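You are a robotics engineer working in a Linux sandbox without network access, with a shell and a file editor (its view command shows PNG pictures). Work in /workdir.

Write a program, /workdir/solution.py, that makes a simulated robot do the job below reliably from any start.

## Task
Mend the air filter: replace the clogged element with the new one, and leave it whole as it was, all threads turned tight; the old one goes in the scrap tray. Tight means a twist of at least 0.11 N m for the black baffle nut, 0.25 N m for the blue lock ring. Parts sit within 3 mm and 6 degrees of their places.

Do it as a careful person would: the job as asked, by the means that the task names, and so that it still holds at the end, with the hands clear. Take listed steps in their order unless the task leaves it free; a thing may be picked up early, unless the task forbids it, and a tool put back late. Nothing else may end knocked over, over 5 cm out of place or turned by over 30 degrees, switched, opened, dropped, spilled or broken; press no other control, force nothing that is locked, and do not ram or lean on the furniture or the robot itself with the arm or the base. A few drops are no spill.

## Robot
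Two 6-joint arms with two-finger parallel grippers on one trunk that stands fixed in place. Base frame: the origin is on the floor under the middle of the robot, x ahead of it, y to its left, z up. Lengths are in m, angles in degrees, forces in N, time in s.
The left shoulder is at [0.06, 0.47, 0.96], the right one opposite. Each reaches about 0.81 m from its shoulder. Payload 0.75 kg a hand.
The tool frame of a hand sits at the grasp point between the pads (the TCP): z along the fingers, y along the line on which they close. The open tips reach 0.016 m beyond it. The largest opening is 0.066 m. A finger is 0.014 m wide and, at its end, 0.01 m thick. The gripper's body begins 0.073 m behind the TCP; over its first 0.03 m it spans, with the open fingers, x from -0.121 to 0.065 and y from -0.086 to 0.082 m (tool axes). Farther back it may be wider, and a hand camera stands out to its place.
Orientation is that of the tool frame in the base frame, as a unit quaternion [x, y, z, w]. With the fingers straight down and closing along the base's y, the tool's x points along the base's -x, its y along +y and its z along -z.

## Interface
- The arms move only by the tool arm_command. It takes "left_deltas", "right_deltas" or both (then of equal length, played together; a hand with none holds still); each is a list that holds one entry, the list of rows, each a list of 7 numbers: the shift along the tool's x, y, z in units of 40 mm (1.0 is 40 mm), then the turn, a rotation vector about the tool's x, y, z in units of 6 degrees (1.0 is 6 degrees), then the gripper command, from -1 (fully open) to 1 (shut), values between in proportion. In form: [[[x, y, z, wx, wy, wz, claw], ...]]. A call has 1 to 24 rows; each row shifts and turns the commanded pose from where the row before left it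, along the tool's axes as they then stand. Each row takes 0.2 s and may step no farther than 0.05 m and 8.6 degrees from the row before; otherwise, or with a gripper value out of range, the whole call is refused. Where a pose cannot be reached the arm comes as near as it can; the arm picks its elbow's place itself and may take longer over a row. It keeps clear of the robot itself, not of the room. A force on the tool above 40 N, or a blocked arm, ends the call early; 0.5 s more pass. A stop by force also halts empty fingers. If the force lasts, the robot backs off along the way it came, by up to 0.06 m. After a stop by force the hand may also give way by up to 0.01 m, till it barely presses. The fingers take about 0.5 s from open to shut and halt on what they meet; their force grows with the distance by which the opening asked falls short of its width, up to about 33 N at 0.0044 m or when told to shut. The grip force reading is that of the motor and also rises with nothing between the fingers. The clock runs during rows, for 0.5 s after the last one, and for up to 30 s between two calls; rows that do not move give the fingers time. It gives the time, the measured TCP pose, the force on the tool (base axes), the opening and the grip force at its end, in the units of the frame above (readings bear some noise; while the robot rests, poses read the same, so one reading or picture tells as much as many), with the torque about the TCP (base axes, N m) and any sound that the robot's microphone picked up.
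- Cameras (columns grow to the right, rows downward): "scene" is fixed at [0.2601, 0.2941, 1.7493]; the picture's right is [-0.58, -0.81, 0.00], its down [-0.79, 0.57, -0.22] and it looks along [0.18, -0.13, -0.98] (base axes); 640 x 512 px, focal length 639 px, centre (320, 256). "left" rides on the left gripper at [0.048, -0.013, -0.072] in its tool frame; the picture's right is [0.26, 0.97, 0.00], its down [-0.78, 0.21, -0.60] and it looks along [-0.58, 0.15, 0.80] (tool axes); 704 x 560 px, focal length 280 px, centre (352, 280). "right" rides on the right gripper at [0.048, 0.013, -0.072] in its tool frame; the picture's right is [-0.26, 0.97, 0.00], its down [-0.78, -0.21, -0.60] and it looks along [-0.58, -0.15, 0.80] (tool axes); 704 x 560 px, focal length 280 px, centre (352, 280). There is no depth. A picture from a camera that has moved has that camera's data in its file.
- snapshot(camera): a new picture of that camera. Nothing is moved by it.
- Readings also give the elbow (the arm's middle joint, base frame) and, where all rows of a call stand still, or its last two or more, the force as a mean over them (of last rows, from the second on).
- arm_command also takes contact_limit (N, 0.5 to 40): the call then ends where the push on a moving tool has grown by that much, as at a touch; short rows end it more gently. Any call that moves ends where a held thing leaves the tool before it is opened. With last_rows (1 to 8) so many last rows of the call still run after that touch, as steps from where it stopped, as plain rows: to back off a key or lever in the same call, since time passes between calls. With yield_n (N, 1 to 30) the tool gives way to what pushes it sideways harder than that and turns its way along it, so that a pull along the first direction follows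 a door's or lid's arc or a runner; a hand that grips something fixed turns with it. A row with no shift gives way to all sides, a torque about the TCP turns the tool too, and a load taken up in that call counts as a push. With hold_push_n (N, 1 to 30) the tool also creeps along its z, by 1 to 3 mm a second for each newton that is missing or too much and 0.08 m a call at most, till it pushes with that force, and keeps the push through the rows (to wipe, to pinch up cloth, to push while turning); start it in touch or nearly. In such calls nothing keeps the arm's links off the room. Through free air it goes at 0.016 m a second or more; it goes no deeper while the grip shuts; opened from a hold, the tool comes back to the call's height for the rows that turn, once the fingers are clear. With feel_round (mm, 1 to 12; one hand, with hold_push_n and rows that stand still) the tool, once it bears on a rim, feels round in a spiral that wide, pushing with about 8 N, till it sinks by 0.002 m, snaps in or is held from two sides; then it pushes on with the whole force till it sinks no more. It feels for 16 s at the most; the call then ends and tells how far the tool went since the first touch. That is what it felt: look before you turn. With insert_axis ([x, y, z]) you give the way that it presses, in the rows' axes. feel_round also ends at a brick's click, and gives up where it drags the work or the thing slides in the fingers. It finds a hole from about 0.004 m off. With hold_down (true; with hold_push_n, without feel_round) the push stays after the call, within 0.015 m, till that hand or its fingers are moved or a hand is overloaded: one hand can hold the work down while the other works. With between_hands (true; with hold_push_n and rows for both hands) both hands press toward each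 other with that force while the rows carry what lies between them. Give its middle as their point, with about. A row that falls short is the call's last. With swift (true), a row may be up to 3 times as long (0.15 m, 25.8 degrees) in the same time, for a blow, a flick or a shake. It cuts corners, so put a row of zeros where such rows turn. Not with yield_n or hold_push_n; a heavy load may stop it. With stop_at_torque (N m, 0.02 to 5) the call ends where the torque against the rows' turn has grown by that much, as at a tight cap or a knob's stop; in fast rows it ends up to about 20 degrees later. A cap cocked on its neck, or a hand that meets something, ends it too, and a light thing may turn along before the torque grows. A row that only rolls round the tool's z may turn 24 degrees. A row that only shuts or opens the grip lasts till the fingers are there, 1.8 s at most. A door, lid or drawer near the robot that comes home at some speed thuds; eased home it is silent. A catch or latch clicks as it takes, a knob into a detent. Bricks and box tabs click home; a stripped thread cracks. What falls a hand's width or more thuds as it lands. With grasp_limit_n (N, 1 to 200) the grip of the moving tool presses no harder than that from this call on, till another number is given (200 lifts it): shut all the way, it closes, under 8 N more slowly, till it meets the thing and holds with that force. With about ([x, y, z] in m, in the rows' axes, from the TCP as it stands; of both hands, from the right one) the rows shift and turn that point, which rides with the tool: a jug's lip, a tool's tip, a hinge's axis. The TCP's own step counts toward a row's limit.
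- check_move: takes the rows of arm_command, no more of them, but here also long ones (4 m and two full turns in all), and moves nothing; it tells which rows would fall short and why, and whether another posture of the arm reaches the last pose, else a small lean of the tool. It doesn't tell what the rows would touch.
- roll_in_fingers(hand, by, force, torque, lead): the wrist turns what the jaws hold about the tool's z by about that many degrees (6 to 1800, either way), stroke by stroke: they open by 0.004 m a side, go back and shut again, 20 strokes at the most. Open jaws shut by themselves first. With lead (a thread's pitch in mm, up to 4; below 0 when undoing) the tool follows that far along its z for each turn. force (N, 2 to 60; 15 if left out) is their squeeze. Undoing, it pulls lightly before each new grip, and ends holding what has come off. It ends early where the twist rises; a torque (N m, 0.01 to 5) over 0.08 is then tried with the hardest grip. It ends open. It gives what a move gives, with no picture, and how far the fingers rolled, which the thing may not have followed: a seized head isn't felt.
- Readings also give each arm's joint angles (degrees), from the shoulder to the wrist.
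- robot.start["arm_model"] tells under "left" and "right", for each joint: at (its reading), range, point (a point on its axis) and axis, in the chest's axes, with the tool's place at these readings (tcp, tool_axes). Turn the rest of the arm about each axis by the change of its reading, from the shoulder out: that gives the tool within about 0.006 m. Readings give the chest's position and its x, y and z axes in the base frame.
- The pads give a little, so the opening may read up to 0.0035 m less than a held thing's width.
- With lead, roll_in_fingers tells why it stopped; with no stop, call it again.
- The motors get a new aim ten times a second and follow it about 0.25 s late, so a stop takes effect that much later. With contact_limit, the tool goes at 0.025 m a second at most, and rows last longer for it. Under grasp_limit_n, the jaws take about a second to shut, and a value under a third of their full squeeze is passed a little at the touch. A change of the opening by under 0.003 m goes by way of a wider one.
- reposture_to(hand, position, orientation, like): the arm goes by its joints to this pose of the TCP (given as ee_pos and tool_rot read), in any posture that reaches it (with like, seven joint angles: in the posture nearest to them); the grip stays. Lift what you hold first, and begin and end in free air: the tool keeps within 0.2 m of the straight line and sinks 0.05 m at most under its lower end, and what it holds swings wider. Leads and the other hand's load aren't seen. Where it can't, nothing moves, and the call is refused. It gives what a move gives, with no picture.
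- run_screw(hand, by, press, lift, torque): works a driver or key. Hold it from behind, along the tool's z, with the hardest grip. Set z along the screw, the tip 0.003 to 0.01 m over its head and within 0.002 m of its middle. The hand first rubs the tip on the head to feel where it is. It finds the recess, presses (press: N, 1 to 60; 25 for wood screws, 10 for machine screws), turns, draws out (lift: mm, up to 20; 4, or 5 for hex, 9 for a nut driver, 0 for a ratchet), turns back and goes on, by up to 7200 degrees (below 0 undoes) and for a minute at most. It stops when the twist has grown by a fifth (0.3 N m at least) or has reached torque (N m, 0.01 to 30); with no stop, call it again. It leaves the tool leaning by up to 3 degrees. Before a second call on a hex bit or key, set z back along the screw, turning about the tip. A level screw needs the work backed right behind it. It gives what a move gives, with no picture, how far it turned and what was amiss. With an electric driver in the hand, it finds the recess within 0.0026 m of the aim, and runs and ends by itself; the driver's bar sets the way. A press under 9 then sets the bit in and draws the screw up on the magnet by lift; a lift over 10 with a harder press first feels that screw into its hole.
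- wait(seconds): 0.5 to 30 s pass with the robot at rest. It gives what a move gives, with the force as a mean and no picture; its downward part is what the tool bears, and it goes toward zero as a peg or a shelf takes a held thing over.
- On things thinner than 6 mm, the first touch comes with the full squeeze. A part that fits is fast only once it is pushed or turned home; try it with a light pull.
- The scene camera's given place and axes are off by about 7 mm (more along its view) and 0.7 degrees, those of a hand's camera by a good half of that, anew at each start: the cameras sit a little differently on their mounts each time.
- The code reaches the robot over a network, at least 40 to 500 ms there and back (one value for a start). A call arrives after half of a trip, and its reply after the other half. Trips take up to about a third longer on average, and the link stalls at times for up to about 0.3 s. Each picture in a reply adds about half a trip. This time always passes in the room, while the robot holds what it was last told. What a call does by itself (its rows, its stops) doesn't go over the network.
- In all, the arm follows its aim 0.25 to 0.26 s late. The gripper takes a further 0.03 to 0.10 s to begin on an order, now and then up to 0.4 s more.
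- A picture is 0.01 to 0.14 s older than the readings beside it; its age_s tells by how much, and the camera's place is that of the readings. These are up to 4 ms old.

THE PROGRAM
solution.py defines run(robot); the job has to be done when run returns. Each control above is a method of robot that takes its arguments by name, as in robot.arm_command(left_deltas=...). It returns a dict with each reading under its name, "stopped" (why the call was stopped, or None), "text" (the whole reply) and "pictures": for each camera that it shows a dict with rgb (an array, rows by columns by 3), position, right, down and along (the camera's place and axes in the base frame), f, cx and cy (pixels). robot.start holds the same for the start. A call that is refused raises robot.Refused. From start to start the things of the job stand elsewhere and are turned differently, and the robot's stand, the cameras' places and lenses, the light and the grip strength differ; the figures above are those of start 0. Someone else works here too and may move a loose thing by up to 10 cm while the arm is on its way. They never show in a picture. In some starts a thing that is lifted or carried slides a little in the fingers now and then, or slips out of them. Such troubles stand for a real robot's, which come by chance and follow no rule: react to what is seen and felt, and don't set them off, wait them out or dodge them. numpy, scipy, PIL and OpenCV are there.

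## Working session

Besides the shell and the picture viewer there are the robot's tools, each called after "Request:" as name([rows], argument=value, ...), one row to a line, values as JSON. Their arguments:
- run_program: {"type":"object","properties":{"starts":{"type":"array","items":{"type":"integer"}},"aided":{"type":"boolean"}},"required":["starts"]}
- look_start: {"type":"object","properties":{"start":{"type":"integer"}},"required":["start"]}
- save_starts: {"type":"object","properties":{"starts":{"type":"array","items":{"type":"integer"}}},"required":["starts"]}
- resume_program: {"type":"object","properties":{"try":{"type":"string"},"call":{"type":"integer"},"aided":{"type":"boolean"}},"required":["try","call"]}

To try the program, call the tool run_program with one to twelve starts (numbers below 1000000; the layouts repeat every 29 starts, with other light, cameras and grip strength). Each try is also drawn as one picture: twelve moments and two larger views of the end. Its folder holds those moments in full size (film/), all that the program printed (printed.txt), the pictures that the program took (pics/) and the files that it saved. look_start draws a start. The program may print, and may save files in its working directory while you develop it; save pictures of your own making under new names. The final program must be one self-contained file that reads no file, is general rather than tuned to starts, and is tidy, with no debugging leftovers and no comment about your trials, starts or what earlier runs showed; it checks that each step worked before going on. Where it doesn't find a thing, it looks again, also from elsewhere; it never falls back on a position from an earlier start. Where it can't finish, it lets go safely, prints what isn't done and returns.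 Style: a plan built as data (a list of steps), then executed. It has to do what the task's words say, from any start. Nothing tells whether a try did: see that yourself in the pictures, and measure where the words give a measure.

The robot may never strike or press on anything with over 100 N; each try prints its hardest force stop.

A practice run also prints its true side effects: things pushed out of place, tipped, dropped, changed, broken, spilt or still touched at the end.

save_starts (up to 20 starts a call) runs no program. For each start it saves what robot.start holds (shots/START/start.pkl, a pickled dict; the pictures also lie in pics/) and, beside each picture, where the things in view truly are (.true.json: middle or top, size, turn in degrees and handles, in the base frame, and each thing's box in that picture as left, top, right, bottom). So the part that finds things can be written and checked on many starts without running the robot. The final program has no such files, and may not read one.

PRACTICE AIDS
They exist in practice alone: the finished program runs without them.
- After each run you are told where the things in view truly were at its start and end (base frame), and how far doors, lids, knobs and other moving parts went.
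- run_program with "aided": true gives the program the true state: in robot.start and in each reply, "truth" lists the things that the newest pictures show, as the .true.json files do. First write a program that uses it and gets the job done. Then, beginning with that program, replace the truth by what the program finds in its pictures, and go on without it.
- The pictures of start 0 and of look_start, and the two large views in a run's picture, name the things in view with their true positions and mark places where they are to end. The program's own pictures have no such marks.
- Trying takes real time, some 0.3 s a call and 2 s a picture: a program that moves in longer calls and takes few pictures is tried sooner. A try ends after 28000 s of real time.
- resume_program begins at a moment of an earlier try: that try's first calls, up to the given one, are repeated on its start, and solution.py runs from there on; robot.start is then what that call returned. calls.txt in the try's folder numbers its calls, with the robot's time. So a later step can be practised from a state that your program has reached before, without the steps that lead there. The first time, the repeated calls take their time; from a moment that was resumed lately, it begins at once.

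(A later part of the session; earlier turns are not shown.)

```bash
cd /workdir && cat src/c_arm.py src/d_bench.py
```

```text
# ---------------------------------------------------------------- arms

class Arm:
    """One arm, steered in the bench frame: the origin lies on the bench under the filter's axis.

    The true joint angles are the readings plus offsets that are learnt from pictures of the filter's
    plate. Each joint trails its command by its sag plus its friction, so commands lead by as much.
    Waist and wrist are counted anticlockwise as seen from above.
    """

    FRICTION = np.array([0.15, 1.2, 0.28, 0.1, 0.1, 0.15])
    OFFSET_SPREAD = np.array([2.5, 0.6, 0.6, 5.0, 2.0, 4.0])

    def __init__(self, robot, name):
        self.robot, self.name = robot, name
        model, chest = robot.start["arm_model"][name], np.array(robot.start["chest position"])
        axes = np.array(robot.start["chest axes"]).T
        self.home = frame(Rotation.from_matrix(axes @ np.array(model["tool_axes"]).T).as_matrix(),
                          axes @ model["tcp"] + chest)
        self.pivots = np.array(model["point"])[JOINTS] @ axes.T + chest
        self.axes = unit(np.array(model["axis"])[JOINTS] @ axes.T)
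        self.signs = np.sign([self.axes[0, 2], 1, 1, 1, 1, -self.axes[5] @ self.home[:3, 2]])
        self.axes *= self.signs[:, None]
        self.pivots[5], self.axes[5] = self.home[:3, 3], -self.home[:3, 2]
        self.zero = np.array(model["at"])[JOINTS] * self.signs
        self.limits = np.sort(np.array(model["range"])[JOINTS] * self.signs[:, None])
        self.state = np.zeros(10)        # six joint offsets, then the bench frame's x, y, z and yaw
        self.covariance = np.diag(np.r_[self.OFFSET_SPREAD, 0.02, 0.02, 0.01, 5.0] ** 2)
        self.sag = np.array([0.0, -1.05, 0.6, 0.0, -0.6, 0.0])
        self.claw = -1.0
        self.load, self.hold = None, None        # the part in the fingers and its pose in the tool frame
        self.calibrated = self.placed = False
        self.read(robot.start)
        self.command = self.joints.copy()
        self.last_look = self.joints.copy()
        self.mount = inv(self.forward(self.joints)[0]) @ View(robot.start["pictures"][name]).pose

    def forward(self, joints):
        """The tool's pose in the base frame at these joint angles, and its Jacobian (per radian)."""
        chain, axes, pivots = np.eye(4), [], []
        for axis, pivot, angle in zip(self.axes, self.pivots, joints - self.zero):
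            axes.append(chain[:3, :3] @ axis)
            pivots.append(apply(chain, pivot))
            rotation = turned(axis * angle)
            chain = chain @ frame(rotation, pivot - rotation @ pivot)
        tool = chain @ self.home
        return tool, np.c_[np.cross(axes, tool[:3, 3] - np.array(pivots)), axes].T

    def tool_at(self, state):
        return inv(standing(state[6:9], state[9])) @ self.forward(self.joints + state[:6])[0]

    @property
    def tool(self):
        return self.tool_at(self.state)

    @property
    def shoulder(self):
        return apply(inv(standing(self.state[6:9], self.state[9])), self.pivots[1])

    def bearing(self, point):
        """The yaw at which the wrist stands in the middle of its range over this point."""
        return math.degrees(math.atan2(point[1] - self.shoulder[1], point[0] - self.shoulder[0]))

    def solve(self, tool, seed=None):
        """The joint readings at which the tool truly has this pose, or None."""
        if seed is None:
            bearing = self.bearing(tool[:3, 3])
            seed = np.array([bearing, 30, 70, 0, 80, wrap(yaw_of(tool) - bearing)])
        goal, joints = standing(self.state[6:9], self.state[9]) @ tool, seed + self.state[:6]
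        for _ in range(25):
            now, jacobian = self.forward(joints)
            miss = np.r_[goal[:3, 3] - now[:3, 3], np.radians(turn_of(goal[:3, :3] @ now[:3, :3].T))]
            if abs(miss).max() < 1e-5:
                joints = joints - self.state[:6]
                margin = np.array([2, 4, 12, 2, 2, 2])
                inside = (joints > self.limits[:, 0] + margin) & (joints < self.limits[:, 1] - margin)
                return joints if inside.all() and joints[4] > 15 else None
            step = np.degrees(np.linalg.solve(jacobian.T @ jacobian + 1e-6 * np.eye(6), jacobian.T @ miss))
            joints = joints + step / max(1, abs(step).max() / 20)
        return None

    def in_reach(self, tool):
        """This pose, leant outward as far as the arm needs to reach it."""
        across = np.cross(UP, unit((tool[:3, 3] - self.shoulder) * (1, 1, 0)))
        for lean in range(0, 61, 5):
            if self.solve(tipped(tool, -lean * across)) is not None:
                return tipped(tool, -lean * across)
        raise Trouble(f"the {self.name} hand cannot reach {np.round(tool[:3, 3], 3)}")

    def read(self, reply):
        """Take in a reply; the TCP's position refines the rounded joint angles."""
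        self.reply = reply
        joints = np.array(reply[self.name + "_joint angles"])[JOINTS] * self.signs
        tool, jacobian = self.forward(joints)
        slope = np.radians(jacobian[:3])
        miss = np.array(reply[self.name + "_ee_pos"]) - tool[:3, 3]
        self.joints = joints + slope.T @ np.linalg.solve(slope @ slope.T + 0.005 ** 2 * np.eye(3), miss)
        self.opening = reply[self.name + "_opening"]
        return reply

    def play(self, commands, **options):
        """Send joint commands as rows. Returns False if a stop asked for in options ended them."""
        rows, pose = [], self.forward(self.command)[0]
        for command in commands:
            target = self.forward(command)[0]
            step = difference(pose, target)
            turn = np.degrees(step[3:])
            rolls = norm(step[:3]) < 1e-6 and norm(turn[:2]) < 1e-4
            parts = max(1, math.ceil(norm(step[:3]) / 0.048), math.ceil(norm(turn) / (23.9 if rolls else 8.5)))
            for part in range(parts):
                shift = turned(-turn * part / parts) @ step[:3] / parts
                row = np.r_[shift / 0.04, turn / parts / 6, self.claw]
                rows.append([0.0 if abs(value) < 1e-7 else float(value) for value in row])
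            pose = target
        self.command = commands[-1]
        for first in range(0, len(rows), 24):
            reply = self.read(self.robot.arm_command(**{self.name + "_deltas": [rows[first:first + 24]]}, **options))
            if reply["stopped"]:
                self.command = self.joints.copy()
            if self.load and self.opening < self.load.width - 0.008:
                part, self.load = self.load, None
                x, y, _ = self.tool[:3, 3]
                part.pose, part.lost = standing((x, y, part.rest * (math.hypot(x, y) < 0.015))), True
                raise Trouble(f"the {part.name} slipped out of the fingers")
            if reply["stopped"] and "stop_at_torque" in options and "torque" in reply["stopped"]:
                return False
            if reply["stopped"]:
                raise Trouble(f"the {self.name} arm was stopped ({reply['stopped']})")
        return True

    def follow(self, path, learn):
        """Run through joint readings, each command leading by the sag and the friction, and end relaxed."""
        commands, last = [], self.joints
        lead = self.command - self.joints - self.sag
        for joints in path:
            way = np.where(abs(joints - last) > 0.03, np.sign(joints - last), 0)
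            wanted = np.where(way != 0, way * self.FRICTION, np.clip(lead, -self.FRICTION, self.FRICTION))
            if abs(wanted - lead)[1] > 1 and abs(joints - last)[:5].max() < 3:
                commands.append(last + self.sag + lead + 0.85 * (wanted - lead))
            lead, last = wanted, joints
            commands.append(joints + self.sag + lead)
        self.play(commands + [commands[-1]] * 2 + [path[-1] + self.sag])
        if learn:
            self.sag += 0.4 * np.clip(np.where(way != 0, path[-1] - self.joints, 0), -1, 1)

    def line(self, target, step):
        """Joint readings along the straight way to a pose."""
        start, path, joints = self.tool, [], self.joints
        end = self.solve(target)
        if end is None:
            raise Trouble(f"the {self.name} hand cannot reach {np.round(target[:3, 3], 3)}")
        roll = joints[0] + joints[5] - end[0] - end[5]
        rest = turn_of(target[:3, :3] @ (start[:3, :3] @ turned((0, 0, roll))).T)
        shift = target[:3, 3] - start[:3, 3]
        count = max(1, math.ceil(norm(shift) / step), math.ceil((abs(roll) + norm(rest)) / 7.5))
        for share in np.arange(1, count) / count:
            rotation = turned(rest * share) @ start[:3, :3] @ turned((0, 0, roll * share))
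            joints = self.solve(frame(rotation, start[:3, 3] + shift * share), joints)
            if joints is None:
                return [self.joints + (end - self.joints) * k / count for k in range(1, count + 1)]
            path.append(joints)
        return path + [end]

    def move(self, target, step=0.03, within=None, learn=True):
        """Go straight to a pose; with within, correct until the TCP is that near. Returns the miss."""
        for self.tries in range(7):
            self.follow(self.line(target, step), learn)
            miss = target[:3, 3] - self.tool[:3, 3]
            if within is None or (norm(miss[:2]) < within and abs(miss[2]) < 2 * within):
                break
        return miss

    def ease(self):
        """Stop pressing on whatever the hand bears on."""
        self.play([self.joints + self.sag])

    def roll(self, wrist, step=23.5, **options):
        """Turn the wrist alone to this reading; rising readings undo a thread."""
        end = np.r_[self.command[:5], wrist]
        count = max(1, math.ceil(abs(wrist - self.command[5]) / step))
        path = [self.command + (end - self.command) * k / count for k in range(1, count + 1)]
        return self.play(path + [end] * 2, **options)

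    def twist(self):
        """The torque with which the wrist is turning a thread home."""
        return self.reply[self.name + "_ft_torque"][2]

    def open(self, opening=OPEN):
        self.load, self.claw = None, max(-1.0, 1 - 2 * opening / OPEN)
        self.play([self.command])

    def shut(self, force, width):
        """Shut the fingers on something this wide."""
        self.claw = 1.0
        self.play([self.command], grasp_limit_n=force)
        if not -0.005 < self.opening - width < 0.0075:
            raise Trouble(f"the fingers shut to {self.opening:.4f} m instead of {width:.4f} m")

    def look(self):
        view = View(self.robot.snapshot(camera=self.name)["pictures"][self.name])
        view.pose = self.tool @ self.mount
        for piece in finger_hulls(self.opening):
            view.blind |= covered(view, apply(self.tool, piece)) > 0
        return view

    def find_mount(self):
        """Place the camera on the hand by where it sees the open fingers."""
        view = self.look()
        view.blind[:], view.pose = False, self.mount
        fit = Fit(view, finger_model(OPEN), np.eye(4), [0.005] * 3 + [0.008] * 3, (24, 16, 8, 4, 2.5, 2))
        if fit.support > 0.75:
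            self.mount = inv(fit.pose) @ self.mount
        return fit.support > 0.75

    def place_by(self, view, model, guess=None):
        """Update the joint offsets and the bench frame from a view of the filter's base."""
        travel = abs(self.joints - self.last_look)[:5].max()
        covariance = self.covariance + np.diag(np.r_[np.full(6, 0.04 + 0.006 * travel), np.zeros(4)] ** 2)

        def seen(state):
            return inv(self.tool_at(state) @ self.mount)

        expected = seen(self.state)
        slope = np.array([difference(expected, seen(self.state + 1e-4 * axis)) / 1e-4 for axis in np.eye(10)]).T
        doubt = np.sqrt(np.diag(slope @ covariance @ slope.T))
        if guess is None:
            guess = sweep(view, model, np.eye(4), 0.018, 0.003) if doubt[:2].max() > 0.003 else np.eye(4)
        reaches = (12, 8, 4, 2.5, 2) if doubt[:2].max() > 0.0015 else (6, 4, 2.5, 2)
        fit = Fit(view, model, guess, np.maximum(3 * doubt, [0.004] * 3 + [0.02] * 3), reaches)
        self.fit = fit
        if fit.support < 0.75 or fit.count < 70:
            return False
        noise = inv(fit.information / 0.5 ** 2 + np.eye(6)) + np.diag([1e-4] * 3 + [5e-4] * 3) ** 2
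        gain = covariance @ slope.T @ inv(slope @ covariance @ slope.T + noise)
        measured, estimate = inv(view.pose) @ fit.pose, self.state
        for _ in range(3):
            estimate = self.state + gain @ (difference(seen(estimate), measured) + slope @ (estimate - self.state))
        self.jump = self.tool_at(estimate)[:3, 3] - self.tool[:3, 3]
        self.state, self.covariance = estimate, (np.eye(10) - gain @ slope) @ covariance
        self.last_look = self.joints.copy()
        view.pose = self.tool @ self.mount
        return True

# ---------------------------------------------------------------- the bench

CELL = 0.004
PLATE = np.array([(x, y, z) for x in (-0.05, 0.05) for y in (-0.07, 0.07) for z in (0, 0.008)])
GRID = np.stack(np.meshgrid(np.arange(-0.4, 0.4, CELL), np.arange(-0.52, 0.52, CELL), [0.0], indexing="ij"), -1)[:, :, 0]


def from_above(view, colour, height):
    """A colour's mask on the grid, taken at a height over the bench, and which cells the view shows."""
    pixels = view.project(GRID + height * UP)
    seen = view.sees(pixels)
    return view.sample(view.colour[colour], pixels) * seen, seen


def covered(view, points):
    """The mask of what a convex thing covers in a view."""
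    hull = cv2.convexHull(np.clip(view.project(points), -3000, 3000).astype(np.int32))
    return cv2.dilate(cv2.fillConvexPoly(np.zeros(view.blind.shape, np.float32), hull, 1), np.ones((7, 7), np.uint8))


def box_mean(image, size):
    return ndimage.uniform_filter(image, 2 * round(size / CELL / 2) + 1)


def find_filter(view, levels):
    """The best supported pose of the closed filter in a view, sought at these levels of the bench."""
    base = base_model([(0.032, 0.04, 0.075), (0.022, 0.06, 0.135)])

    def model(eye):
        ring = [(channel, (points + RING_SEAT * UP, *rest)) for channel, (points, *rest) in ring_model(eye - RING_SEAT * UP)]
        return base(eye) + ring

    count, _, sizes, middles = cv2.connectedComponentsWithStats(cv2.dilate(np.uint8(view.colour["blue"]), np.ones((5, 5))))
    best = (0.0, None)
    for blob in sorted(range(1, count), key=lambda blob: -sizes[blob, 4])[:4]:
        for bench in levels:
            place = view.on_level(middles[blob], bench + 0.06) - 0.06 * UP
            across = sizes[blob, 2:4].max() * norm(place + 0.06 * UP - view.pose[:3, 3]) / view.f
            if 0.035 < across < 0.13:
                guess = sweep(view, model, standing(place), 0.016, 0.004, range(-90, 90, 10), 0.004)
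                fit = Fit(view, model, guess, [0.02] * 3 + [0.08] * 3, (8, 5, 3, 2))
                if fit.count > 70 and tilt_of(fit.pose) < 12 and fit.support > best[0]:
                    best = fit.support, fit.pose
        if best[0] > 0.6:
            break
    return best


def find_tray(view):
    """The middle of the yellow tray, if the view shows most of it."""
    yellow, seen = from_above(view, "yellow", 0.024)
    labels, count = ndimage.label(ndimage.binary_opening(yellow > 0.5, iterations=2))
    for label in range(1, count + 1):
        cells = GRID[labels == label][:, :2].astype(np.float32)
        middle, sides, _ = cv2.minAreaRect(cells)
        if len(cells) * CELL ** 2 > 0.005 and 0.08 < min(sides) and 0.1 < max(sides) < 0.16:
            return np.array([*middle, 0.0])
    return None


def share_of(view, colours, points):
    """Which share of these points shows one of the colours; 0 if few of them are in view."""
    pixels = view.project(points)
    pixels = pixels[view.sees(pixels)]
    if len(pixels) < 0.3 * len(points):
        return 0.0
    return sum(view.sample(view.colour[colour], pixels) for colour in colours).mean()


def fit_part(view, part, guess, span=0.012, yaws=(0,)):
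    """How well, and at which pose near the guess, a view shows the part as it stands or lies."""
    model = part.model
    if guess[2, 3] > 0.04:
        model, span = part.close_model, 0.0
    if span:
        guess = sweep(view, model, guess, span, 0.002, yaws, 0.002)
    lying = abs(guess[2, 2]) < 0.7
    spread = [0.003, 0.004, 0.004, 0.2, 0.03, 1e-4] if lying else [0.004, 0.004, 0.003, 0.008, 0.008, 1e-4]
    fit = Fit(view, model, guess, spread, (5, 3, 2, 2))
    if fit.count < 24 or share_of(view, [part.colour], part.lit_points(fit.pose)) < 0.5:
        return 0.0, guess
    return fit.support, fit.pose


def search_part(view, part):
    """The best supported pose of a part anywhere on the bench, in whichever way it has come to rest."""
    mask, _ = from_above(view, part.colour, 0.75 * part.columns[0][2])
    if part.colour == "white":
        mask *= 1 - view.sample(covered(view, PLATE), view.project(GRID + 0.75 * part.height * UP))
    score = box_mean(mask, 1.6 * part.radius) - box_mean(mask, 5 * part.radius)
    peaks = (score > 0.15) & (score == ndimage.maximum_filter(score, 9)) & (norm(GRID, axis=-1) > 0.045)
    places = [place for place in GRID[peaks][np.argsort(-score[peaks])]
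              if norm(place) < 0.08 or share_of(view, ["green", "yellow"], place + circle(2.4 * part.radius, 0, 24)[0]) > 0.3]
    best = (0.0, None)
    for place in places[:6]:
        for tilt, yaws, handicap in ((0, (0,), 0), (180, (0,), 0.03), (part.lying_tilt, range(0, 360, 15), 0.03)):
            support, pose = fit_part(view, part, standing(place) @ part.resting(tilt), 0.016, yaws)
            points = apply(pose, part.points)
            if support - handicap > best[0] and -0.008 < points[:, 2].min() < 0.016 and norm(points[:, :2], axis=1).min() > 0.03:
                best = support - handicap, pose
    return best
```

```bash
cd /workdir && cat src/e_job.py
```

```text
# ---------------------------------------------------------------- the job

PINCH = 0.008        # the pads bear this far beyond the TCP
OVER_STUD = 0.112    # a part held this high clears the filter's stud
STROKE = 150         # the wrist's reading at either end of a stroke
LIGHT, FIRM, HARDEST = 10, 20, 200       # grips


class Job:
    """What is known of the bench, and the steps of the job."""

    def __init__(self, robot):
        self.robot = robot
        self.arms = [Arm(robot, "left"), Arm(robot, "right")]
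        self.hand = self.arms[0]
        element = dict(grip_height=0.028, width=0.0236, lying_tilt=90, rest=0.059, leeway=0.003)
        self.parts = {
            "bowl": Part("bowl", "blue", RING + BOWL + DRAIN, bowl_model, bowl_model,
                         grip_height=0.050, width=0.0368, lying_tilt=100, rest=0.0544, leeway=0.0035, sink=0.005),
            "nut": Part("baffle nut", "black", NUT, nut_model, nut_model,
                        grip_height=0.021, width=0.0215, lying_tilt=103, rest=0.095, leeway=0.0014),
            "old": Part("clogged element", "brown", ELEMENT, element_model, close_element_model, **element),
            "new": Part("new element", "white", ELEMENT, element_model, close_element_model, **element),
        }
        self.threads = {
            "ring": Thread("lock ring", self.parts["bowl"], ring_model,
                           grip_height=0.0206, width=0.0577, pitch=0.002, seat=RING_SEAT, twist=0.5),
            "nut": Thread("baffle nut", self.parts["nut"], nut_model,
                          grip_height=0.0225, width=0.0215, pitch=0.001, seat=0.089, twist=0.24),
        }
        for thread in self.threads.values():
            thread.part.pose = standing(thread.seat * UP)
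        self.parts["old"].pose = standing(element["rest"] * UP)
        self.tray = None
        self.free = np.zeros(GRID.shape[:2], bool)       # where bare bench has been seen
        self.blocked = np.zeros(GRID.shape[:2], bool)

    # -------- seeing

    def on_axis(self):
        """The columns that stand on the filter's axis."""
        columns = [(0.016, 0.05, 0.06), (0.004, 0.06, 0.104)]
        for part in self.parts.values():
            if part.on_filter and all(arm.load is not part for arm in self.arms):
                columns += [(radius + 0.002, low + part.pose[2, 3], high + part.pose[2, 3] + 0.003)
                            for radius, low, high in part.columns]
        return columns

    def look(self, arm):
        """Take a picture, and bring the hold on a carried part, the arm's place and the map up to date."""
        view = arm.look()
        if arm.load:
            self.measure_hold(arm, view)
            view.blind |= covered(view, apply(arm.load.pose, arm.load.points)) > 0
        arm.placed = arm.place_by(view, base_model(self.on_axis()))
        if arm.load:
            arm.load.pose = arm.tool @ arm.hold
        if arm.calibrated:
            self.free |= from_above(view, "green", 0.0)[0] > 0.9
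        return view

    def measure_hold(self, arm, view):
        """Find how a carried part sits in the fingers; it may have slid."""
        tool, part, fits = arm.tool, arm.load, []
        for slide in (0, -0.003, 0.003, -0.006, 0.006, -0.009, -0.012):
            guess = raised(tool @ arm.hold, slide)
            fits.append(Fit(view, part.close_model, guess, [0.003, 0.0006, 0.003, 0.008, 0.06, 1e-4], (8, 5, 3, 2)))
            if fits[0].support > 0.8:
                break
        best = max(fits, key=lambda fit: fit.support - 0.05 * (fit is not fits[0]))
        if best.support > 0.55:
            arm.hold = inv(tool) @ best.pose
        part.pose = tool @ arm.hold
        return best.support

    def sight(self, view, part):
        """Update a part's pose from a view: near where it was, else anywhere on the bench or on the filter."""
        found = [(0.0, None)] if part.pose is None else [fit_part(view, part, part.pose)]
        if found[0][0] < (0.6 if part.on_filter else 0.8):
            found.append(search_part(view, part))
            if part.lost:
                found += [fit_part(view, part, standing((part.rest + extra) * UP)) for extra in (0, 0.005, 0.01)]
        support, pose = max(found, key=lambda fit: fit[0])
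        if support < 0.5 or support < 0.62 and pose[2, 3] < 0.04:
            return False
        part.pose, part.lost = pose, False
        return True

    def stations(self, near):
        """Poses from which to search the bench, those for a last known place first."""
        home = unit(sum(arm.shoulder for arm in self.arms) * (1, 1, 0))
        side = np.cross(UP, home)
        places = [0.06 * home + across * side for across in (0.0, -0.15, 0.15, -0.3, 0.3)]
        if near is not None:
            places.sort(key=lambda place: norm(place[:2] - near[:2]))
        for height, turns in ((0.2, (0, 100)), (0.17, (-100, 165))):
            for place in places:
                arm = min(self.arms, key=lambda arm: norm(place - arm.shoulder) - 0.1 * (arm is self.hand))
                reach = (place - arm.shoulder) * (1, 1, 0)
                point = place - unit(reach) * max(0.0, norm(reach) - 0.54)
                for turn in turns:
                    yield arm, pointing_down(point + height * UP, arm.bearing(point) + turn)

    def hunt(self, name, near, found):
        """Look from one station after another until found(view) holds."""
        for arm, tool in self.stations(near):
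            if not any(other.load for other in self.arms if other is not arm):
                self.travel(arm, tool)
                if found(self.look(arm)):
                    return
        raise Trouble(f"the {name} is nowhere to be seen")

    def locate(self, part):
        near = None if part.pose is None else part.pose[:3, 3]
        self.hunt(part.name, near, lambda view: self.sight(view, part))

    def sight_tray(self, view):
        middle = find_tray(view)
        if middle is not None:
            self.tray = middle
        return middle is not None

    # -------- room to move

    def things(self, without=None):
        """What stands on the bench, as columns (x, y, radius, top)."""
        things = [(0, 0, 0.043, 0.046), (0, 0, 0.026, 0.06), (0, -0.028, 0.066, 0.014), (0, 0.028, 0.066, 0.014),
                  (0, 0, 0.016, 0.105)]
        if self.tray is not None:
            things.append((*self.tray[:2], 0.075, 0.03))
        for part in self.parts.values():
            if part.pose is not None and part is not without and all(arm.load is not part for arm in self.arms):
                points = apply(part.pose, part.points)
                middle = points[:, :2].mean(0)
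                things.append((*middle, norm(points[:, :2] - middle, axis=1).max(), points[:, 2].max()))
        return np.array(things)

    def room(self):
        """For each cell, how far it lies within the bench that is bare or bears known things."""
        known = ndimage.binary_closing(self.free, iterations=2)
        for x, y, radius, _ in self.things():
            known |= norm(GRID[..., :2] - (x, y), axis=-1) < radius + 0.02
        known &= ~self.blocked
        return CELL * (ndimage.distance_transform_edt(known) - ndimage.distance_transform_edt(~known))

    def best_pose(self, arm, options, opening, part):
        """Of (cost, tool pose, ...) the one in reach that keeps the hand clearest of everything but part."""
        things, room, shape, rated = self.things(part), self.room(), hand_points(opening), []
        for cost, tool, *rest in options:
            points = apply(tool, shape)
            if points[:, 2].min() > 0.0005:
                aside = norm(points[:, None, :2] - things[:, :2], axis=2) - things[:, 2]
                gap = np.maximum(aside, points[:, 2:] - things[:, 3]).min()
                cells = ((points[:, :2] - GRID[0, 0, :2]) / CELL).T
                overhang = np.clip(0.015 - ndimage.map_coordinates(room, cells, order=1, mode="nearest"), 0, None)
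                wrist = abs(wrap(yaw_of(tool) - arm.bearing(tool[:3, 3])))
                cost += 400 * max(0.0, 0.018 - gap) + 30 * overhang.max() + 30 * overhang.mean() + wrist / 300
                rated.append((cost, tool, *rest))
        for option in sorted(rated, key=lambda option: option[0]):
            if arm.solve(option[1]) is not None and arm.solve(raised(option[1], 0.04)) is not None:
                return option
        return None

    def free_spot(self, part, takers):
        """A place on the bare bench, near the filter, where these arms can set a part down and take it up."""
        places, things = GRID[..., :2], self.things(part)
        aside = norm(places[..., None, :] - things[:, :2], axis=-1) - things[:, 2]
        score = (2 * np.minimum(np.minimum(self.room(), aside.min(-1)), part.radius + 0.02)
                 + 0.6 * np.minimum(self.room(), 0.09) + 0.6 * np.minimum(aside[..., things[:, 3] > 0.07].min(-1), 0.11)
                 + 0.5 * np.minimum(aside.min(-1), 0.06) - 0.15 * norm(places, axis=-1))
        for arm in takers:
            reach = norm(places - arm.shoulder[:2], axis=-1)
            score -= 3 * np.clip(0.28 - reach, 0, None) + 3 * np.clip(reach - 0.555, 0, None)
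        return GRID.reshape(-1, 3)[score.argmax()]

    # -------- moving

    def rest(self, arm):
        """Take a hand up and back, away from the work."""
        middle = sum(other.shoulder for other in self.arms) / 2
        across = unit(arm.shoulder - middle)
        ahead = unit(-middle - across * (-middle @ across) - UP * -middle[2])
        place = arm.shoulder + 0.3 * ahead - 0.06 * across + 0.06 * UP
        if norm(arm.tool[:3, 3] - place) > 0.05:
            self.rise(arm, arm.tool)
            arm.move(pointing_down(place, arm.bearing(place)))

    def safe_height(self, arm, tool):
        """The TCP's height at which the hand and its load pass over everything."""
        points = hand_points(OPEN)
        if arm.load:
            points = np.r_[points, apply(arm.hold, arm.load.points)]
        return self.things()[:, 3].max() + 0.022 - min((points @ pose[2, :3]).min() for pose in (tool, arm.tool))

    def rise(self, arm, toward):
        lack = self.safe_height(arm, toward) - arm.tool[2, 3]
        if lack > 0.008:
            arm.move(arm.in_reach(raised(arm.tool, lack)), step=0.015)

    def travel(self, arm, tool):
        """Go over everything to a pose, or to the place above it if it lies lower."""
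        for other in self.arms:
            if other is not arm:
                self.rest(other)
        self.rise(arm, tool)
        arm.move(arm.in_reach(raised(tool, max(0.0, self.safe_height(arm, tool) - tool[2, 3]))))

    def press(self, arm, tool, step):
        """Go down to a pose, and on beyond it by a few such steps until something holds the hand up."""
        for depth in np.arange(4) * step + step - 0.001:
            if arm.move(raised(tool, -depth), step=0.003, learn=False)[2] < -0.001 - 0.65 * step:
                return

    def withdraw(self, arm, part):
        """Let go and draw the fingers back along themselves until they are clear of the part."""
        arm.ease()
        arm.open(min(OPEN, part.width + 0.024))
        arm.move(arm.in_reach(arm.tool @ frame(origin=-(part.height - part.grip_height + 0.035) * UP)), step=0.01)

    # -------- taking up and setting down

    def grasps(self, part, leans):
        """The ways to take a part as it stands or lies: (cost, tool pose)."""
        middle = apply(part.pose, (part.grip_height - PINCH) * UP)
        axis, tilt = part.pose[:3, 2], tilt_of(part.pose)
        if tilt < 45:
            ways = [(yaw, lean, abs(lean) / 15) for yaw in range(0, 360, 15) for lean in leans]
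        elif tilt > 135:
            ways = [(yaw, lean, 0.0) for yaw in range(0, 360, 15) for lean in (-46, 30)]
            middle = apply(part.pose, 0.55 * part.height * UP) + 0.003 * UP
        else:
            heading = math.degrees(math.atan2(axis[1], axis[0]))
            ways = [(heading + turn, sign * lean, (46 - lean) / 15) for turn, sign in ((0, 1), (180, -1))
                    for lean in (15, 30, 38, 46)]
            middle = apply(part.pose, min(0.6 * part.height, 0.04) * UP) + 0.002 * UP
        return [(cost, pointing_down(middle, yaw) @ frame(turned((0, lean, 0))) @ frame(origin=-PINCH * UP))
                for yaw, lean, cost in ways]

    def plan_grasp(self, arm, part, leans):
        option = self.best_pose(arm, self.grasps(part, leans), min(OPEN, part.width + 0.024), part)
        return None if option is None else option[1]

    def pick(self, arm, part, tool):
        """Take a part up with the planned grasp. Returns False if it is no longer as the plan had it."""
        planned = part.pose
        self.travel(arm, tool)
        arm.open(OPEN)
        clear = part.height - part.grip_height + TIP + 0.012
        for back in (clear, 0.0, 0.0):
            if not self.sight(self.look(arm), part):
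                self.locate(part)
                return False
            shift = apply(part.pose, 0.5 * part.height * UP) - apply(planned, 0.5 * part.height * UP)
            if norm(shift) > 0.015 or part.pose[:3, 2] @ planned[:3, 2] < 0.96:
                return False
            aim = frame(origin=shift) @ tool @ frame(origin=-back * UP)
            if back:
                arm.open(min(OPEN, part.width + 0.024))
                arm.move(arm.in_reach(aim), step=0.015)
            elif norm(aim[:3, 3] - arm.tool[:3, 3]) > 0.0012:
                arm.move(aim, step=0.01, within=0.0008)
        arm.shut(FIRM, part.width)
        hold = inv(arm.tool) @ part.pose
        hold[1, 3], axis = 0.0, unit(hold[:3, 2] * (1, 0, 1))
        hold[:3, :3] = np.c_[np.cross((0, -1, 0), axis), (0, -1, 0), axis]
        arm.load, arm.hold = part, hold
        lift = OVER_STUD - part.pose[2, 3] if part.on_filter else 0.03
        arm.move(arm.in_reach(raised(arm.tool, max(lift, 0.01))), step=0.005)
        self.look(arm)
        return True

    def set_down(self, arm, choose_spot, floor=0.0):
        """Stand the carried part on the bench, or as nearly upright as the hand can turn it."""
        part = arm.load
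        for _ in range(4):
            spot = choose_spot()
            option = self.plan_place(arm, spot + floor * UP)
            self.travel(arm, option[1])
            view = self.look(arm)
            green, seen = from_above(view, "green", 0.0)
            near = norm(GRID - spot, axis=-1) < part.radius + 0.008
            taken = near & seen & (green < 0.5)
            if floor or taken.sum() < 8:
                break
            self.blocked |= taken
        for height in (0.02, 0.0):
            tool = self.plan_place(arm, spot + floor * UP, option[2:])[1]
            if height:
                arm.move(raised(tool, height), step=0.015)
                self.look(arm)
            else:
                self.press(arm, tool, 0.0035)
        part.pose = arm.tool @ arm.hold
        self.withdraw(arm, part)

    def plan_place(self, arm, spot, way=None):
        """(cost, tool pose, yaw, tilt) for resting the carried part at a spot."""
        part, options = arm.load, []
        slant = math.degrees(math.atan2(arm.hold[0, 2], -arm.hold[2, 2]))
        tilts = [0] if abs(slant) < 30 else [-np.sign(slant) * tilt for tilt in range(0, 121, 5)]
        for yaw, tilt in [way] if way else ((yaw, tilt) for yaw in range(0, 360, 15) for tilt in tilts):
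            tool = standing(spot, yaw) @ part.resting(tilt) @ inv(arm.hold)
            options.append((abs(tilt) / 10, tool, yaw, tilt))
        option = options[0] if way else self.best_pose(arm, options, part.width + 0.024, part)
        if option is None:
            raise Trouble(f"the {arm.name} hand cannot set the {part.name} down")
        return option

    def fetch(self, part):
        """Get a part into the working hand, upright and gripped from straight above."""
        for _ in range(8):
            if self.hand.load is part:
                return
            if part.pose is None:
                self.locate(part)
            tool = self.plan_grasp(self.hand, part, [0]) if tilt_of(part.pose) < 45 else None
            if tool is not None:
                self.pick(self.hand, part, tool)
                continue
            for arm in sorted(self.arms, key=lambda arm: norm(arm.shoulder - part.pose[:3, 3]) - 0.05 * (arm is self.hand)):
                tool = self.plan_grasp(arm, part, [0, -15, -30, -45, 15, 30])
                if tool is not None:
                    if self.pick(arm, part, tool):
                        self.put_by(arm)
                    break
            else:
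                part.lost = True
                raise Trouble(f"neither hand can reach the {part.name}")
        raise Trouble(f"the {part.name} could not be taken up")

    def put_by(self, arm):
        """Set the carried part down on a free spot that the working hand reaches."""
        part = arm.load
        self.set_down(arm, lambda: self.free_spot(part, {arm, self.hand}))
        self.confirm(arm, part)

    def confirm(self, arm, part):
        """See where a part has come to rest."""
        if not self.sight(self.look(arm), part):
            self.locate(part)

    # -------- threads

    def thread_height(self, thread):
        """Look, and return how far a threaded part stands above its seat."""
        part, view = thread.part, self.look(self.hand)
        fits = [Fit(view, thread.model, standing((0, 0, part.pose[2, 3] + shift)), [4e-4, 4e-4, 0.003, 0.004, 0.004, 1e-4])
                for shift in (-0.002, 0, 0.002)]
        fit = max(fits, key=lambda fit: fit.count)
        if fit.support < 0.55:
            raise Trouble(f"the {thread.name} is not seen on its thread")
        part.pose = standing(fit.pose[2, 3] * UP)
        return fit.pose[2, 3] - thread.seat

    def over_thread(self, thread, wrist, above=0.0):
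        place = (thread.part.pose[2, 3] + thread.grip_height + above) * UP
        return pointing_down(place, self.hand.bearing(place) + wrist)

    def straddle(self, thread, wrist):
        """Bring the open fingers down round a threaded part."""
        arm = self.hand
        self.travel(arm, self.over_thread(thread, wrist))
        arm.open(OPEN)
        for above in (0.03, 0.012):
            self.look(arm)
            arm.move(self.over_thread(thread, wrist, above), step=0.01, within=0.0015)

    def grip_thread(self, thread, wrist, force):
        self.hand.move(self.over_thread(thread, wrist), step=0.005, within=0.0008)
        self.hand.shut(force, thread.width)

    def swing_back(self, thread, start):
        self.hand.open(min(OPEN, thread.width + 0.024))
        self.hand.roll(start)

    # -------- the steps

    def survey(self):
        """Find the filter: in the first pictures, else with each hand held out in one direction after another."""
        stations = [(arm, bearing) for bearing in (0, 35, -35) for arm in self.arms]
        views = [View(picture) for picture in self.robot.start["pictures"].values()]
        while not any(arm.state[6:].any() for arm in self.arms):
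            support, pose = max((find_filter(view, BENCH_HEIGHTS) for view in views), key=lambda found: found[0])
            if support > 0.6:
                for arm in self.arms:
                    arm.state[6:] = *pose[:3, 3], yaw_of(pose)
            elif stations:
                arm, bearing = stations.pop(0)
                heading = bearing - 30 * np.sign(arm.shoulder[1])
                arm.move(pointing_down(arm.shoulder + turned((0, 0, heading)) @ (0.4, 0, 0.08), heading))
                views = [arm.look(), View(self.robot.snapshot(camera="scene")["pictures"]["scene"])]
            else:
                raise Trouble("the filter is nowhere to be seen")
        self.hand = min(self.arms, key=lambda arm: norm(arm.shoulder))
        for arm in sorted(self.arms, key=lambda arm: arm is self.hand):
            self.calibrate(arm)

    def calibrate(self, arm):
        """Learn where the camera sits on the hand and where the hand is against the filter's plate."""
        toward = unit(arm.shoulder * (1, 1, 0))
        place = toward * max(0.02, norm(arm.shoulder[:2]) - 0.5) + 0.2 * UP
        good, mounted = 0, False
        for turn in (0, 60, -60, 30, -30, 110, -110) if arm is self.hand else (0, 40, -40, 20, -20, 0):
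            self.travel(arm, pointing_down(place, arm.bearing(place) + turn))
            mounted = mounted or arm.find_mount()
            if mounted and not arm.calibrated:
                view = arm.look()
                support, pose = find_filter(view, (-0.02, 0.0, 0.02))
                arm.calibrated = support > 0.6 and arm.place_by(view, base_model(self.on_axis()), pose)
            if arm.calibrated:
                view = self.look(arm)
                good += arm.placed
                self.sight_tray(view)
                if good > 1 or self.parts["new"].pose is None:
                    self.sight(view, self.parts["new"])
            if good == 3:
                return
        if not good:
            raise Trouble(f"the {arm.name} hand's camera does not make out the filter's plate")

    def find_the_rest(self):
        if self.tray is None:
            self.hunt("scrap tray", None, self.sight_tray)
        if self.parts["new"].pose is None:
            self.locate(self.parts["new"])

    def unscrew(self, key):
        thread = self.threads[key]
        self.straddle(thread, -STROKE)
        heights = [self.thread_height(thread)]
        for _ in range(16):
            self.grip_thread(thread, -STROKE, FIRM if heights[-1] > 0.6 * thread.pitch else HARDEST)
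            self.hand.roll(STROKE)
            self.swing_back(thread, -STROKE)
            heights.append(self.thread_height(thread))
            if len(heights) > 2 and heights[-1] > 0.6 * (thread.part.rest - thread.seat) and heights[-1] - heights[-3] < 0.7 * thread.pitch:
                return
        raise Trouble(f"the {thread.name} does not come off its thread")

    def set_aside(self, key):
        part = self.parts[key]
        if part.on_filter or self.hand.load is part:
            self.fetch(part)
            self.put_by(self.hand)
        if part.on_filter:
            raise Trouble(f"the {part.name} is still on the filter")

    def in_tray(self, part):
        return not part.on_filter and norm(part.pose[:2, 3] - self.tray[:2]) < 0.045

    def scrap(self, key):
        part, arm = self.parts[key], self.hand
        if arm.load is part or not self.in_tray(part):
            self.fetch(part)
            self.travel(arm, self.plan_place(arm, self.tray)[1])
            if not self.sight_tray(self.look(arm)):
                self.hunt("scrap tray", self.tray, self.sight_tray)
            self.set_down(arm, lambda: self.tray, floor=0.004)
        self.travel(arm, pointing_down(self.tray + 0.17 * UP, yaw_of(arm.tool)))
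        self.sight_tray(self.look(arm))
        self.confirm(arm, part)
        if not self.in_tray(part):
            raise Trouble(f"the {part.name} is not in the scrap tray")

    def mount(self, key):
        """Lower a part over the filter's stud until it bears, and let go only when it is seen to sit there."""
        part, arm = self.parts[key], self.hand
        self.fetch(part)

        def at(height, nudge=(0, 0)):
            spin = turn_of((pointing_down((0, 0, 0), arm.bearing((0, 0))) @ arm.hold)[:3, :3])[2]
            return standing((*nudge, height), spin) @ inv(arm.hold)

        self.travel(arm, at(OVER_STUD))
        for nudge in ((0, 0), (0, 0), (0.0015, 0), (-0.0015, 0), (0, 0.0015), (0, -0.0015)):
            for height in np.linspace(OVER_STUD, part.rest + 0.008, 3):
                self.look(arm)
                arm.move(at(height, nudge), step=0.006, within=0.0008)
            self.press(arm, at(part.rest - part.sink, nudge), 0.0015)
            self.look(arm)
            if part.sits:
                break
            arm.move(raised(arm.tool, OVER_STUD - part.pose[2, 3]), step=0.006)
        else:
            raise Trouble(f"the {part.name} does not go down onto its seat")
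        self.withdraw(arm, part)
        part.lost = True
        self.confirm(arm, part)
        if not part.on_filter or part.pose[2, 3] > part.rest + 0.004:
            raise Trouble(f"the {part.name} does not stay in its place")

    def tighten(self, thread):
        """Turn a seated part on in small steps and let go. Returns whether the twist was reached."""
        arm, most = self.hand, 0.0
        self.grip_thread(thread, STROKE, HARDEST)
        for count in range(30):
            arm.roll(arm.command[5] - 2.5)
            most = max(most, arm.twist())
            if most >= thread.twist or (count > 8 and most < 0.1):
                break
        self.swing_back(thread, STROKE)
        return most >= thread.twist

    def screw_tight(self, key):
        thread = self.threads[key]
        self.straddle(thread, STROKE)
        heights = [self.thread_height(thread)]
        while len(heights) < 6 or heights[-6] - heights[-1] > thread.pitch:
            self.grip_thread(thread, STROKE, LIGHT)
            free = self.hand.roll(-STROKE, stop_at_torque=0.1)
            self.swing_back(thread, STROKE)
            heights.append(self.thread_height(thread))
            stalled = not free or heights[-2] - heights[-1] < 0.4 * thread.pitch
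            if stalled and heights[-1] < 0.0018 and self.tighten(thread):
                return
        raise Trouble(f"the {thread.name} does not run home on its thread")

    def clear_hands(self):
        for arm in self.arms:
            self.rest(arm)

    # -------- when a step goes wrong

    def recover(self):
        """Stop pressing, get the hands up and find again whatever has fallen."""
        for arm in self.arms:
            arm.ease()
            if not arm.load:
                arm.open(OPEN)
            if arm.calibrated:
                self.rise(arm, arm.tool)
        for arm in self.arms:
            if arm.load and arm is not self.hand:
                self.put_by(arm)
        for part in self.parts.values():
            if part.lost:
                self.confirm(min(self.arms, key=lambda arm: norm(arm.tool[:3, 3] - part.pose[:3, 3])), part)

    def let_go(self):
        """Stand whatever is still held on the bench and take the hands away."""
        for arm in self.arms:
            if arm.load:
                self.put_by(arm)
            arm.open(OPEN)
        if self.hand.calibrated:
            self.clear_hands()
```

```bash
cd /workdir && cat src/f_run.py dev/dbg.py dev/mk.sh dev/x0.py dev/x3.py dev/lib.py
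```

```text
# ---------------------------------------------------------------- the plan

ATTEMPTS = 5

# Each step: its words, what is done, and what is done first when it has to be tried again.
PLAN = [
    ("find the filter", (Job.survey,), []),
    ("find the scrap tray and the new element", (Job.find_the_rest,), []),
    ("unscrew the lock ring", (Job.unscrew, "ring"), []),
    ("set the bowl and its ring aside", (Job.set_aside, "bowl"), []),
    ("unscrew the baffle nut", (Job.unscrew, "nut"), []),
    ("set the baffle nut aside", (Job.set_aside, "nut"), []),
    ("put the clogged element in the scrap tray", (Job.scrap, "old"), []),
    ("put the new element on the filter", (Job.mount, "new"), []),
    ("put the baffle nut on the stud", (Job.mount, "nut"), []),
    ("turn the baffle nut tight", (Job.screw_tight, "nut"), [(Job.unscrew, "nut"), (Job.mount, "nut")]),
    ("put the bowl and its ring back", (Job.mount, "bowl"), []),
    ("turn the lock ring tight", (Job.screw_tight, "ring"), [(Job.unscrew, "ring"), (Job.mount, "bowl")]),
    ("take the hands clear", (Job.clear_hands,), []),
]


def carry_out(job, words, action, repair):
    """Do one step, recovering and trying again where it goes wrong. Returns whether it was done."""
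    actions = [action]
    for _ in range(ATTEMPTS):
        try:
            for method, *arguments in actions:
                method(job, *arguments)
            return True
        except (Trouble, job.robot.Refused) as trouble:
            print(f"Trying to {words}: {trouble}.")
            actions = [(Job.recover,), *repair, action]
    return False


def run(robot):
    job = Job(robot)
    for number, step in enumerate(PLAN):
        if not carry_out(job, *step):
            carry_out(job, "let go", (Job.let_go,), [])
            print("Not done:", "; ".join(words for words, *_ in PLAN[number:]) + ".")
            return
    print("The filter is mended and the clogged element is in the scrap tray.")

import pickle, time, os
np.set_printoptions(precision=2, suppress=True, linewidth=170)
def mm(v): return np.round(np.asarray(v)*1000,1).tolist()
class D: job=None; calls=0; F=None; log=[]; truth={}; t=0; out=None; step=''
def P(*a):
    D.out=D.out or open('dbg.txt','w'); print(f'{D.t:.0f}/{D.calls}',*a,file=D.out,flush=True)
def state(arm,tag=''):
    T=arm.tool; r=arm.reply; h=arm.name
    P(tag,h[0],mm(T[:3,3]),'lean %.1f'%(180-tilt_of(T)),'q6 %.1f'%arm.joints[5],'lag',np.round(arm.command-arm.joints-arm.sag,1).tolist(),'op',mm(arm.opening),r[h+'_grasp_force'],'Tz',r[h+'_ft_torque'][2],(r['stopped'] or '')[:70])
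NAMES={'bowl':'blue lock ring','baffle nut':'black baffle nut','clogged element':'clogged element','new element':'new element'}
def tstr(part):
    t=D.truth.get(NAMES[part.name])
    if not t or D.F is None: return ''
    return f" TRUE {np.round((np.array(t['centre'][:2])-D.F)*1000).tolist()} foot {(t['foot_top_z'][0]-.74)*1000:.0f} tilt {t['tilt']} yaw {t['yaw']}"
def pstr(p): return 'None' if p is None else f'{mm(p[:3,3])} tilt {tilt_of(p):.1f}'
class Spy:
    def __init__(s,robot): s.r=robot; s.start=robot.start; s.Refused=robot.Refused; s.see(robot.start)
    def see(s,r):
        D.t=r.get('time',D.t)
        if r.get('truth'):
            D.truth={t['name']:t for t in r['truth']}
            if D.F is None and 'yellow swirl ring' in D.truth: D.F=np.array(D.truth['yellow swirl ring']['centre'][:2])
        for l in r['text'].split('\n'):
            if not l.startswith(('left_','right_','chest','time')) and 'stopped' not in l and l.strip() and 'truth' not in l and 'picture' not in l and 'taken' not in l and 'joints allow' not in l: P('   text:',l[:150])
        return r
    def __getattr__(s,n):
        def call(**k):
            D.calls+=1; return s.see(getattr(s.r,n)(**k))
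        return call
def hook(cls,name,after):
    f=getattr(cls,name)
    def g(self,*a,**k):
        try: r=f(self,*a,**k)
        except Trouble as e:
            if not getattr(e,'told',0): P('TROUBLE in',name,e); e.told=1
            raise
        after(self,r,*a,**k); return r
    g.__name__=name; setattr(cls,name,g); return g
def _look(job,v,arm):
    D.log.append(dict(tag=f'{D.t:.0f} {D.step[:22]}',pose=v.pose.copy(),tool=arm.tool,mount=arm.mount,opening=arm.opening,f=v.f,centre=v.centre,blind=np.packbits(v.blind),hand=arm.name,rgb=cv2.imencode('.jpg',v.rgb,[1,96])[1].tobytes(),hold=arm.hold if arm.load else None,load=arm.load and arm.load.name,F=D.F,truth={n:t for n,t in D.truth.items() if n in (*NAMES.values(),'clear filter bowl','scrap tray')}))
    if arm.placed and norm(arm.jump)>.002: P(f'  #{len(D.log)-1} jump',mm(arm.jump),'%.2f'%arm.fit.support,arm.fit.count)
hook(Job,'look',_look)
hook(Job,'measure_hold',lambda job,r,arm,v:P(f'  #{len(D.log)} hold',mm(arm.hold[:3,3]),'%.1f'%math.degrees(math.atan2(arm.hold[0,2],-arm.hold[2,2])),'s %.2f'%r,'at',pstr(arm.load.pose),tstr(arm.load)))
hook(Job,'sight',lambda job,r,v,part:P(f'  #{len(D.log)-1} sight',part.name,r,pstr(part.pose),tstr(part)))
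hook(Job,'sight_tray',lambda job,r,v:P(f'  #{len(D.log)-1} tray',r,job.tray))
hook(Job,'thread_height',lambda job,r,t:P(f'  #{len(D.log)-1} height',mm(r),tstr(t.part)))
hook(Job,'press',lambda job,r,arm,tool,d:state(arm,f'  press aim {mm(tool[:3,3])}'))
hook(Job,'pick',lambda job,r,arm,part,tool:P(' pick',part.name,arm.name,r,mm(tool[:3,3]),'yaw %.0f lean %.0f'%(yaw_of(tool),180-tilt_of(tool))))
hook(Job,'free_spot',lambda job,r,*a:P('  spot',mm(r)))
hook(Arm,'shut',lambda arm,r,*a:state(arm,f'   shut n{arm.tries}'))
D.tw=[]
hook(Arm,'twist',lambda arm,r:D.tw.append(r))
def _tight(job,r,t): P('  tighten',r,D.tw); D.tw=[]
hook(Job,'tighten',_tight)
hook(Arm,'roll',lambda arm,r,*a,**k:None if r else state(arm,'  stroke stop'))
hook(Job,'recover',lambda job,r:P(' recovered'))
hook(Arm,'move',lambda *a,**k:None)
_play=Arm.play
def play(arm,*a,**k):
    try: return _play(arm,*a,**k)
    except Trouble as e: state(arm,'  STOP'); raise
Arm.play=play
hook(Arm,'find_mount',lambda arm,r:P('  mount',arm.name,r,mm(arm.mount[:3,3])))
def _step(words,f,k):
    def g(job,*a):
        D.job=job; D.step=words
        for arm in job.arms: arm.robot=None
        rb=job.robot; job.robot=None
        pickle.dump(dict(job={n:v for n,v in job.__dict__.items() if n in('tray','free','blocked')},hand=job.arms.index(job.hand),parts={n:p.pose for n,p in job.parts.items()},
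            arms=[{n:v for n,v in arm.__dict__.items() if n not in('robot','fit','load','reply','move')} for arm in job.arms],F=D.F,calls=D.calls),open(f'step{k}.pkl' if not os.path.exists(f'step{k}.pkl') else f'step{k}_{D.calls}.pkl','wb'))
        job.robot=rb
        for arm in job.arms: arm.robot=rb
        P('STEP',k,words,'real %.0f'%(time.time()-D.t0))
        try: return getattr(job,f.__name__)(*a)
        except Trouble as e:
            if not getattr(e,'told',0): P('TROUBLE',e)
            raise
    return g
RESUME=None
_run=run; _init=Job.__init__
def _resumed(job,robot):
    if RESUME:
        st=pickle.load(open(f'/workdir/runs/{RESUME[0]}/step{RESUME[1]}.pkl','rb')); now=robot.start
        robot.start=pickle.load(open(f'/workdir/runs/{RESUME[0]}/start.pkl','rb')); _init(job,robot)
        job.__dict__.update(st['job']); job.hand=job.arms[st['hand']]; D.F=st['F']; D.calls=st['calls']
        for n,p in st['parts'].items(): job.parts[n].pose=p
        for arm,a in zip(job.arms,st['arms']): arm.__dict__.update(a); arm.read(now)
    else: _init(job,robot)
    pickle.dump(robot.start,open('start.pkl','wb'))
Job.__init__=_resumed
def run(robot):
    D.t0=time.time()
    def nothing(job): pass
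    Job.nothing=nothing
    PLAN.append(('end',(nothing,),[]))
    PLAN[:]=[(w,(_step(w,f,k),*a),rep) for k,(w,(f,*a),rep) in enumerate(PLAN)]
    if RESUME: del PLAN[:int(str(RESUME[1]).split('_')[0])]
    try: _run(Spy(robot))
    finally:
        pickle.dump(D.log,open('log.pkl','wb')); P({n:(t['centre'],t['tilt']) for n,t in D.truth.items() if n in NAMES.values()}); P('END real %.0f'%(time.time()-D.t0))
#!/bin/bash
cd /workdir; cat src/[a-y]_*.py dev/dbg.py "$1" > solution.py; python3 -c "import ast;ast.parse(open('/workdir/solution.py').read())"


RESUME=('014_start15',8)
def exp(job):
    arm=job.hand; part=job.parts['nut']
    job.fetch(part)
    def at(height, nudge=(0, 0)):
        spin = turn_of((pointing_down((0, 0, 0), arm.bearing((0, 0))) @ arm.hold)[:3, :3])[2]
        return standing((*nudge, height), spin) @ inv(arm.hold)
    job.travel(arm,at(.112))
    for nudge in ((0,0),(.0015,0),(0,.0015),(-.003,0),(0,-.003),(0.005,0)):
        P('NUDGE',nudge)
        for k in range(2): job.look(arm); arm.move(at(.110,nudge),step=.006,within=.0005)
        for h in np.arange(.106,.089,-.002):
            t=at(h,nudge); m=arm.move(t,step=.003,learn=False)
            job.robot.snapshot(camera='left'); T=D.truth['black baffle nut']
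            P(' h',mm(h),'miss',mm(-m),'lean %.1f'%(180-tilt_of(arm.tool)),arm.reply['left_contact_force'],tstr(part))
        job.look(arm)
        arm.move(raised(arm.tool,.112-part.pose[2,3]),step=.004)
Job.exp=exp
PLAN[8:]=[('exp',(exp,),[])]
ATTEMPTS=1
Job.let_go=lambda job:None
import glob,pickle,json,sys,time
src=''.join(open(f).read() for f in sorted(glob.glob('/workdir/src/[a-y]_*.py')))
exec(compile(src,'src','exec'))
np.set_printoptions(precision=2,suppress=True,linewidth=170)
def mm(v): return np.round(np.asarray(v)*1000,1).tolist()
def logview(l):
    rgb=l["rgb"]
    if isinstance(rgb,bytes): rgb=cv2.imdecode(np.frombuffer(rgb,np.uint8),1)
    P=l['pose']; v=View(dict(rgb=rgb,f=l['f'],cx=l['centre'][0],cy=l['centre'][1],right=P[:3,0],down=P[:3,1],along=P[:3,2],position=P[:3,3]))
    v.blind=np.unpackbits(l['blind']).reshape(v.blind.shape).astype(bool); return v
def truths(s):
    T={}
    for f in glob.glob(f'/workdir/shots/{s}/**/*.true.json',recursive=True):
        d=json.load(open(f)); d=d if isinstance(d,list) else d.get('things',d)
        for t in d: T[t['name']]=t
    return T
def start(s): return pickle.load(open(f'/workdir/shots/{s}/start.pkl','rb'))
def draw(v,model,pose,scale=3,size=70,col=(0,0,255),im=None):
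    rel=inv(v.pose)@pose; c=v.project(apply(pose,[0,0,.01])); x0,y0=(c-size).astype(int)
    if im is None: im=cv2.warpAffine(v.rgb[:,:,::-1],np.array([[scale,0,-x0*scale+(scale-1)/2],[0,scale,-y0*scale+(scale-1)/2]],float),(2*size*scale,2*size*scale),flags=cv2.INTER_CUBIC)
    for ch,o in model(inv(rel)[:3,3]):
        for p in outline_in(v,rel,o)[0]: cv2.circle(im,tuple(((p-(x0,y0))*scale-.5).round().astype(int).tolist()),1,col,-1)
    return im
def sheet(ims,cols,path='/tmp/m.png'):
    ims=list(ims)
    while len(ims)%cols: ims.append(ims[0]*0)
    cv2.imwrite(path,np.vstack([np.hstack(ims[i:i+cols]) for i in range(0,len(ims),cols)]))
import re,types
def parts(): 
    class R: pass
    job=Job.__new__(Job); ini=Arm.__init__; Arm.__init__=lambda *a:None
    Job.__init__(job,None); Arm.__init__=ini; return job
def cases(pattern):
    out=[]
    for d in sorted(glob.glob('/workdir/runs/'+pattern)):
        try: L=pickle.load(open(d+'/log.pkl','rb'))
        except Exception: continue
        step=''
        for l in open(d+'/dbg.txt'):
            if ' STEP ' in l: step=l
            m=re.search(r'#(\d+) (sight|hold|height) (.*) TRUE \[(\S+), (\S+)\] foot (\S+) tilt (\S+)',l)
            if not m: continue
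            i=int(m[1]); txt=m[3] if m[2]=='sight' else step
            key='bowl' if 'bowl' in txt or 'ring' in txt else 'nut' if 'nut' in txt else 'old' if 'clogged' in txt else 'new'
            if i<len(L): out.append(dict(run=d.split('/')[-1],i=i,kind=m[2],key=key,p=np.array([float(m[4]),float(m[5]),float(m[6])])/1000,tilt=float(m[7]),l=L[i]))
    return out
def fingers_only(v,l):
    a=Arm.__new__(Arm); a.mount=l['mount']; v.blind[:]=False
    for piece in finger_hulls(l['opening']): v.blind|=covered(v,apply(v.pose@inv(l['mount']),piece))>0
    return v
```

```bash
cd /workdir && dev/mk.sh dev/x0.py && nproc
```

```text
2
```

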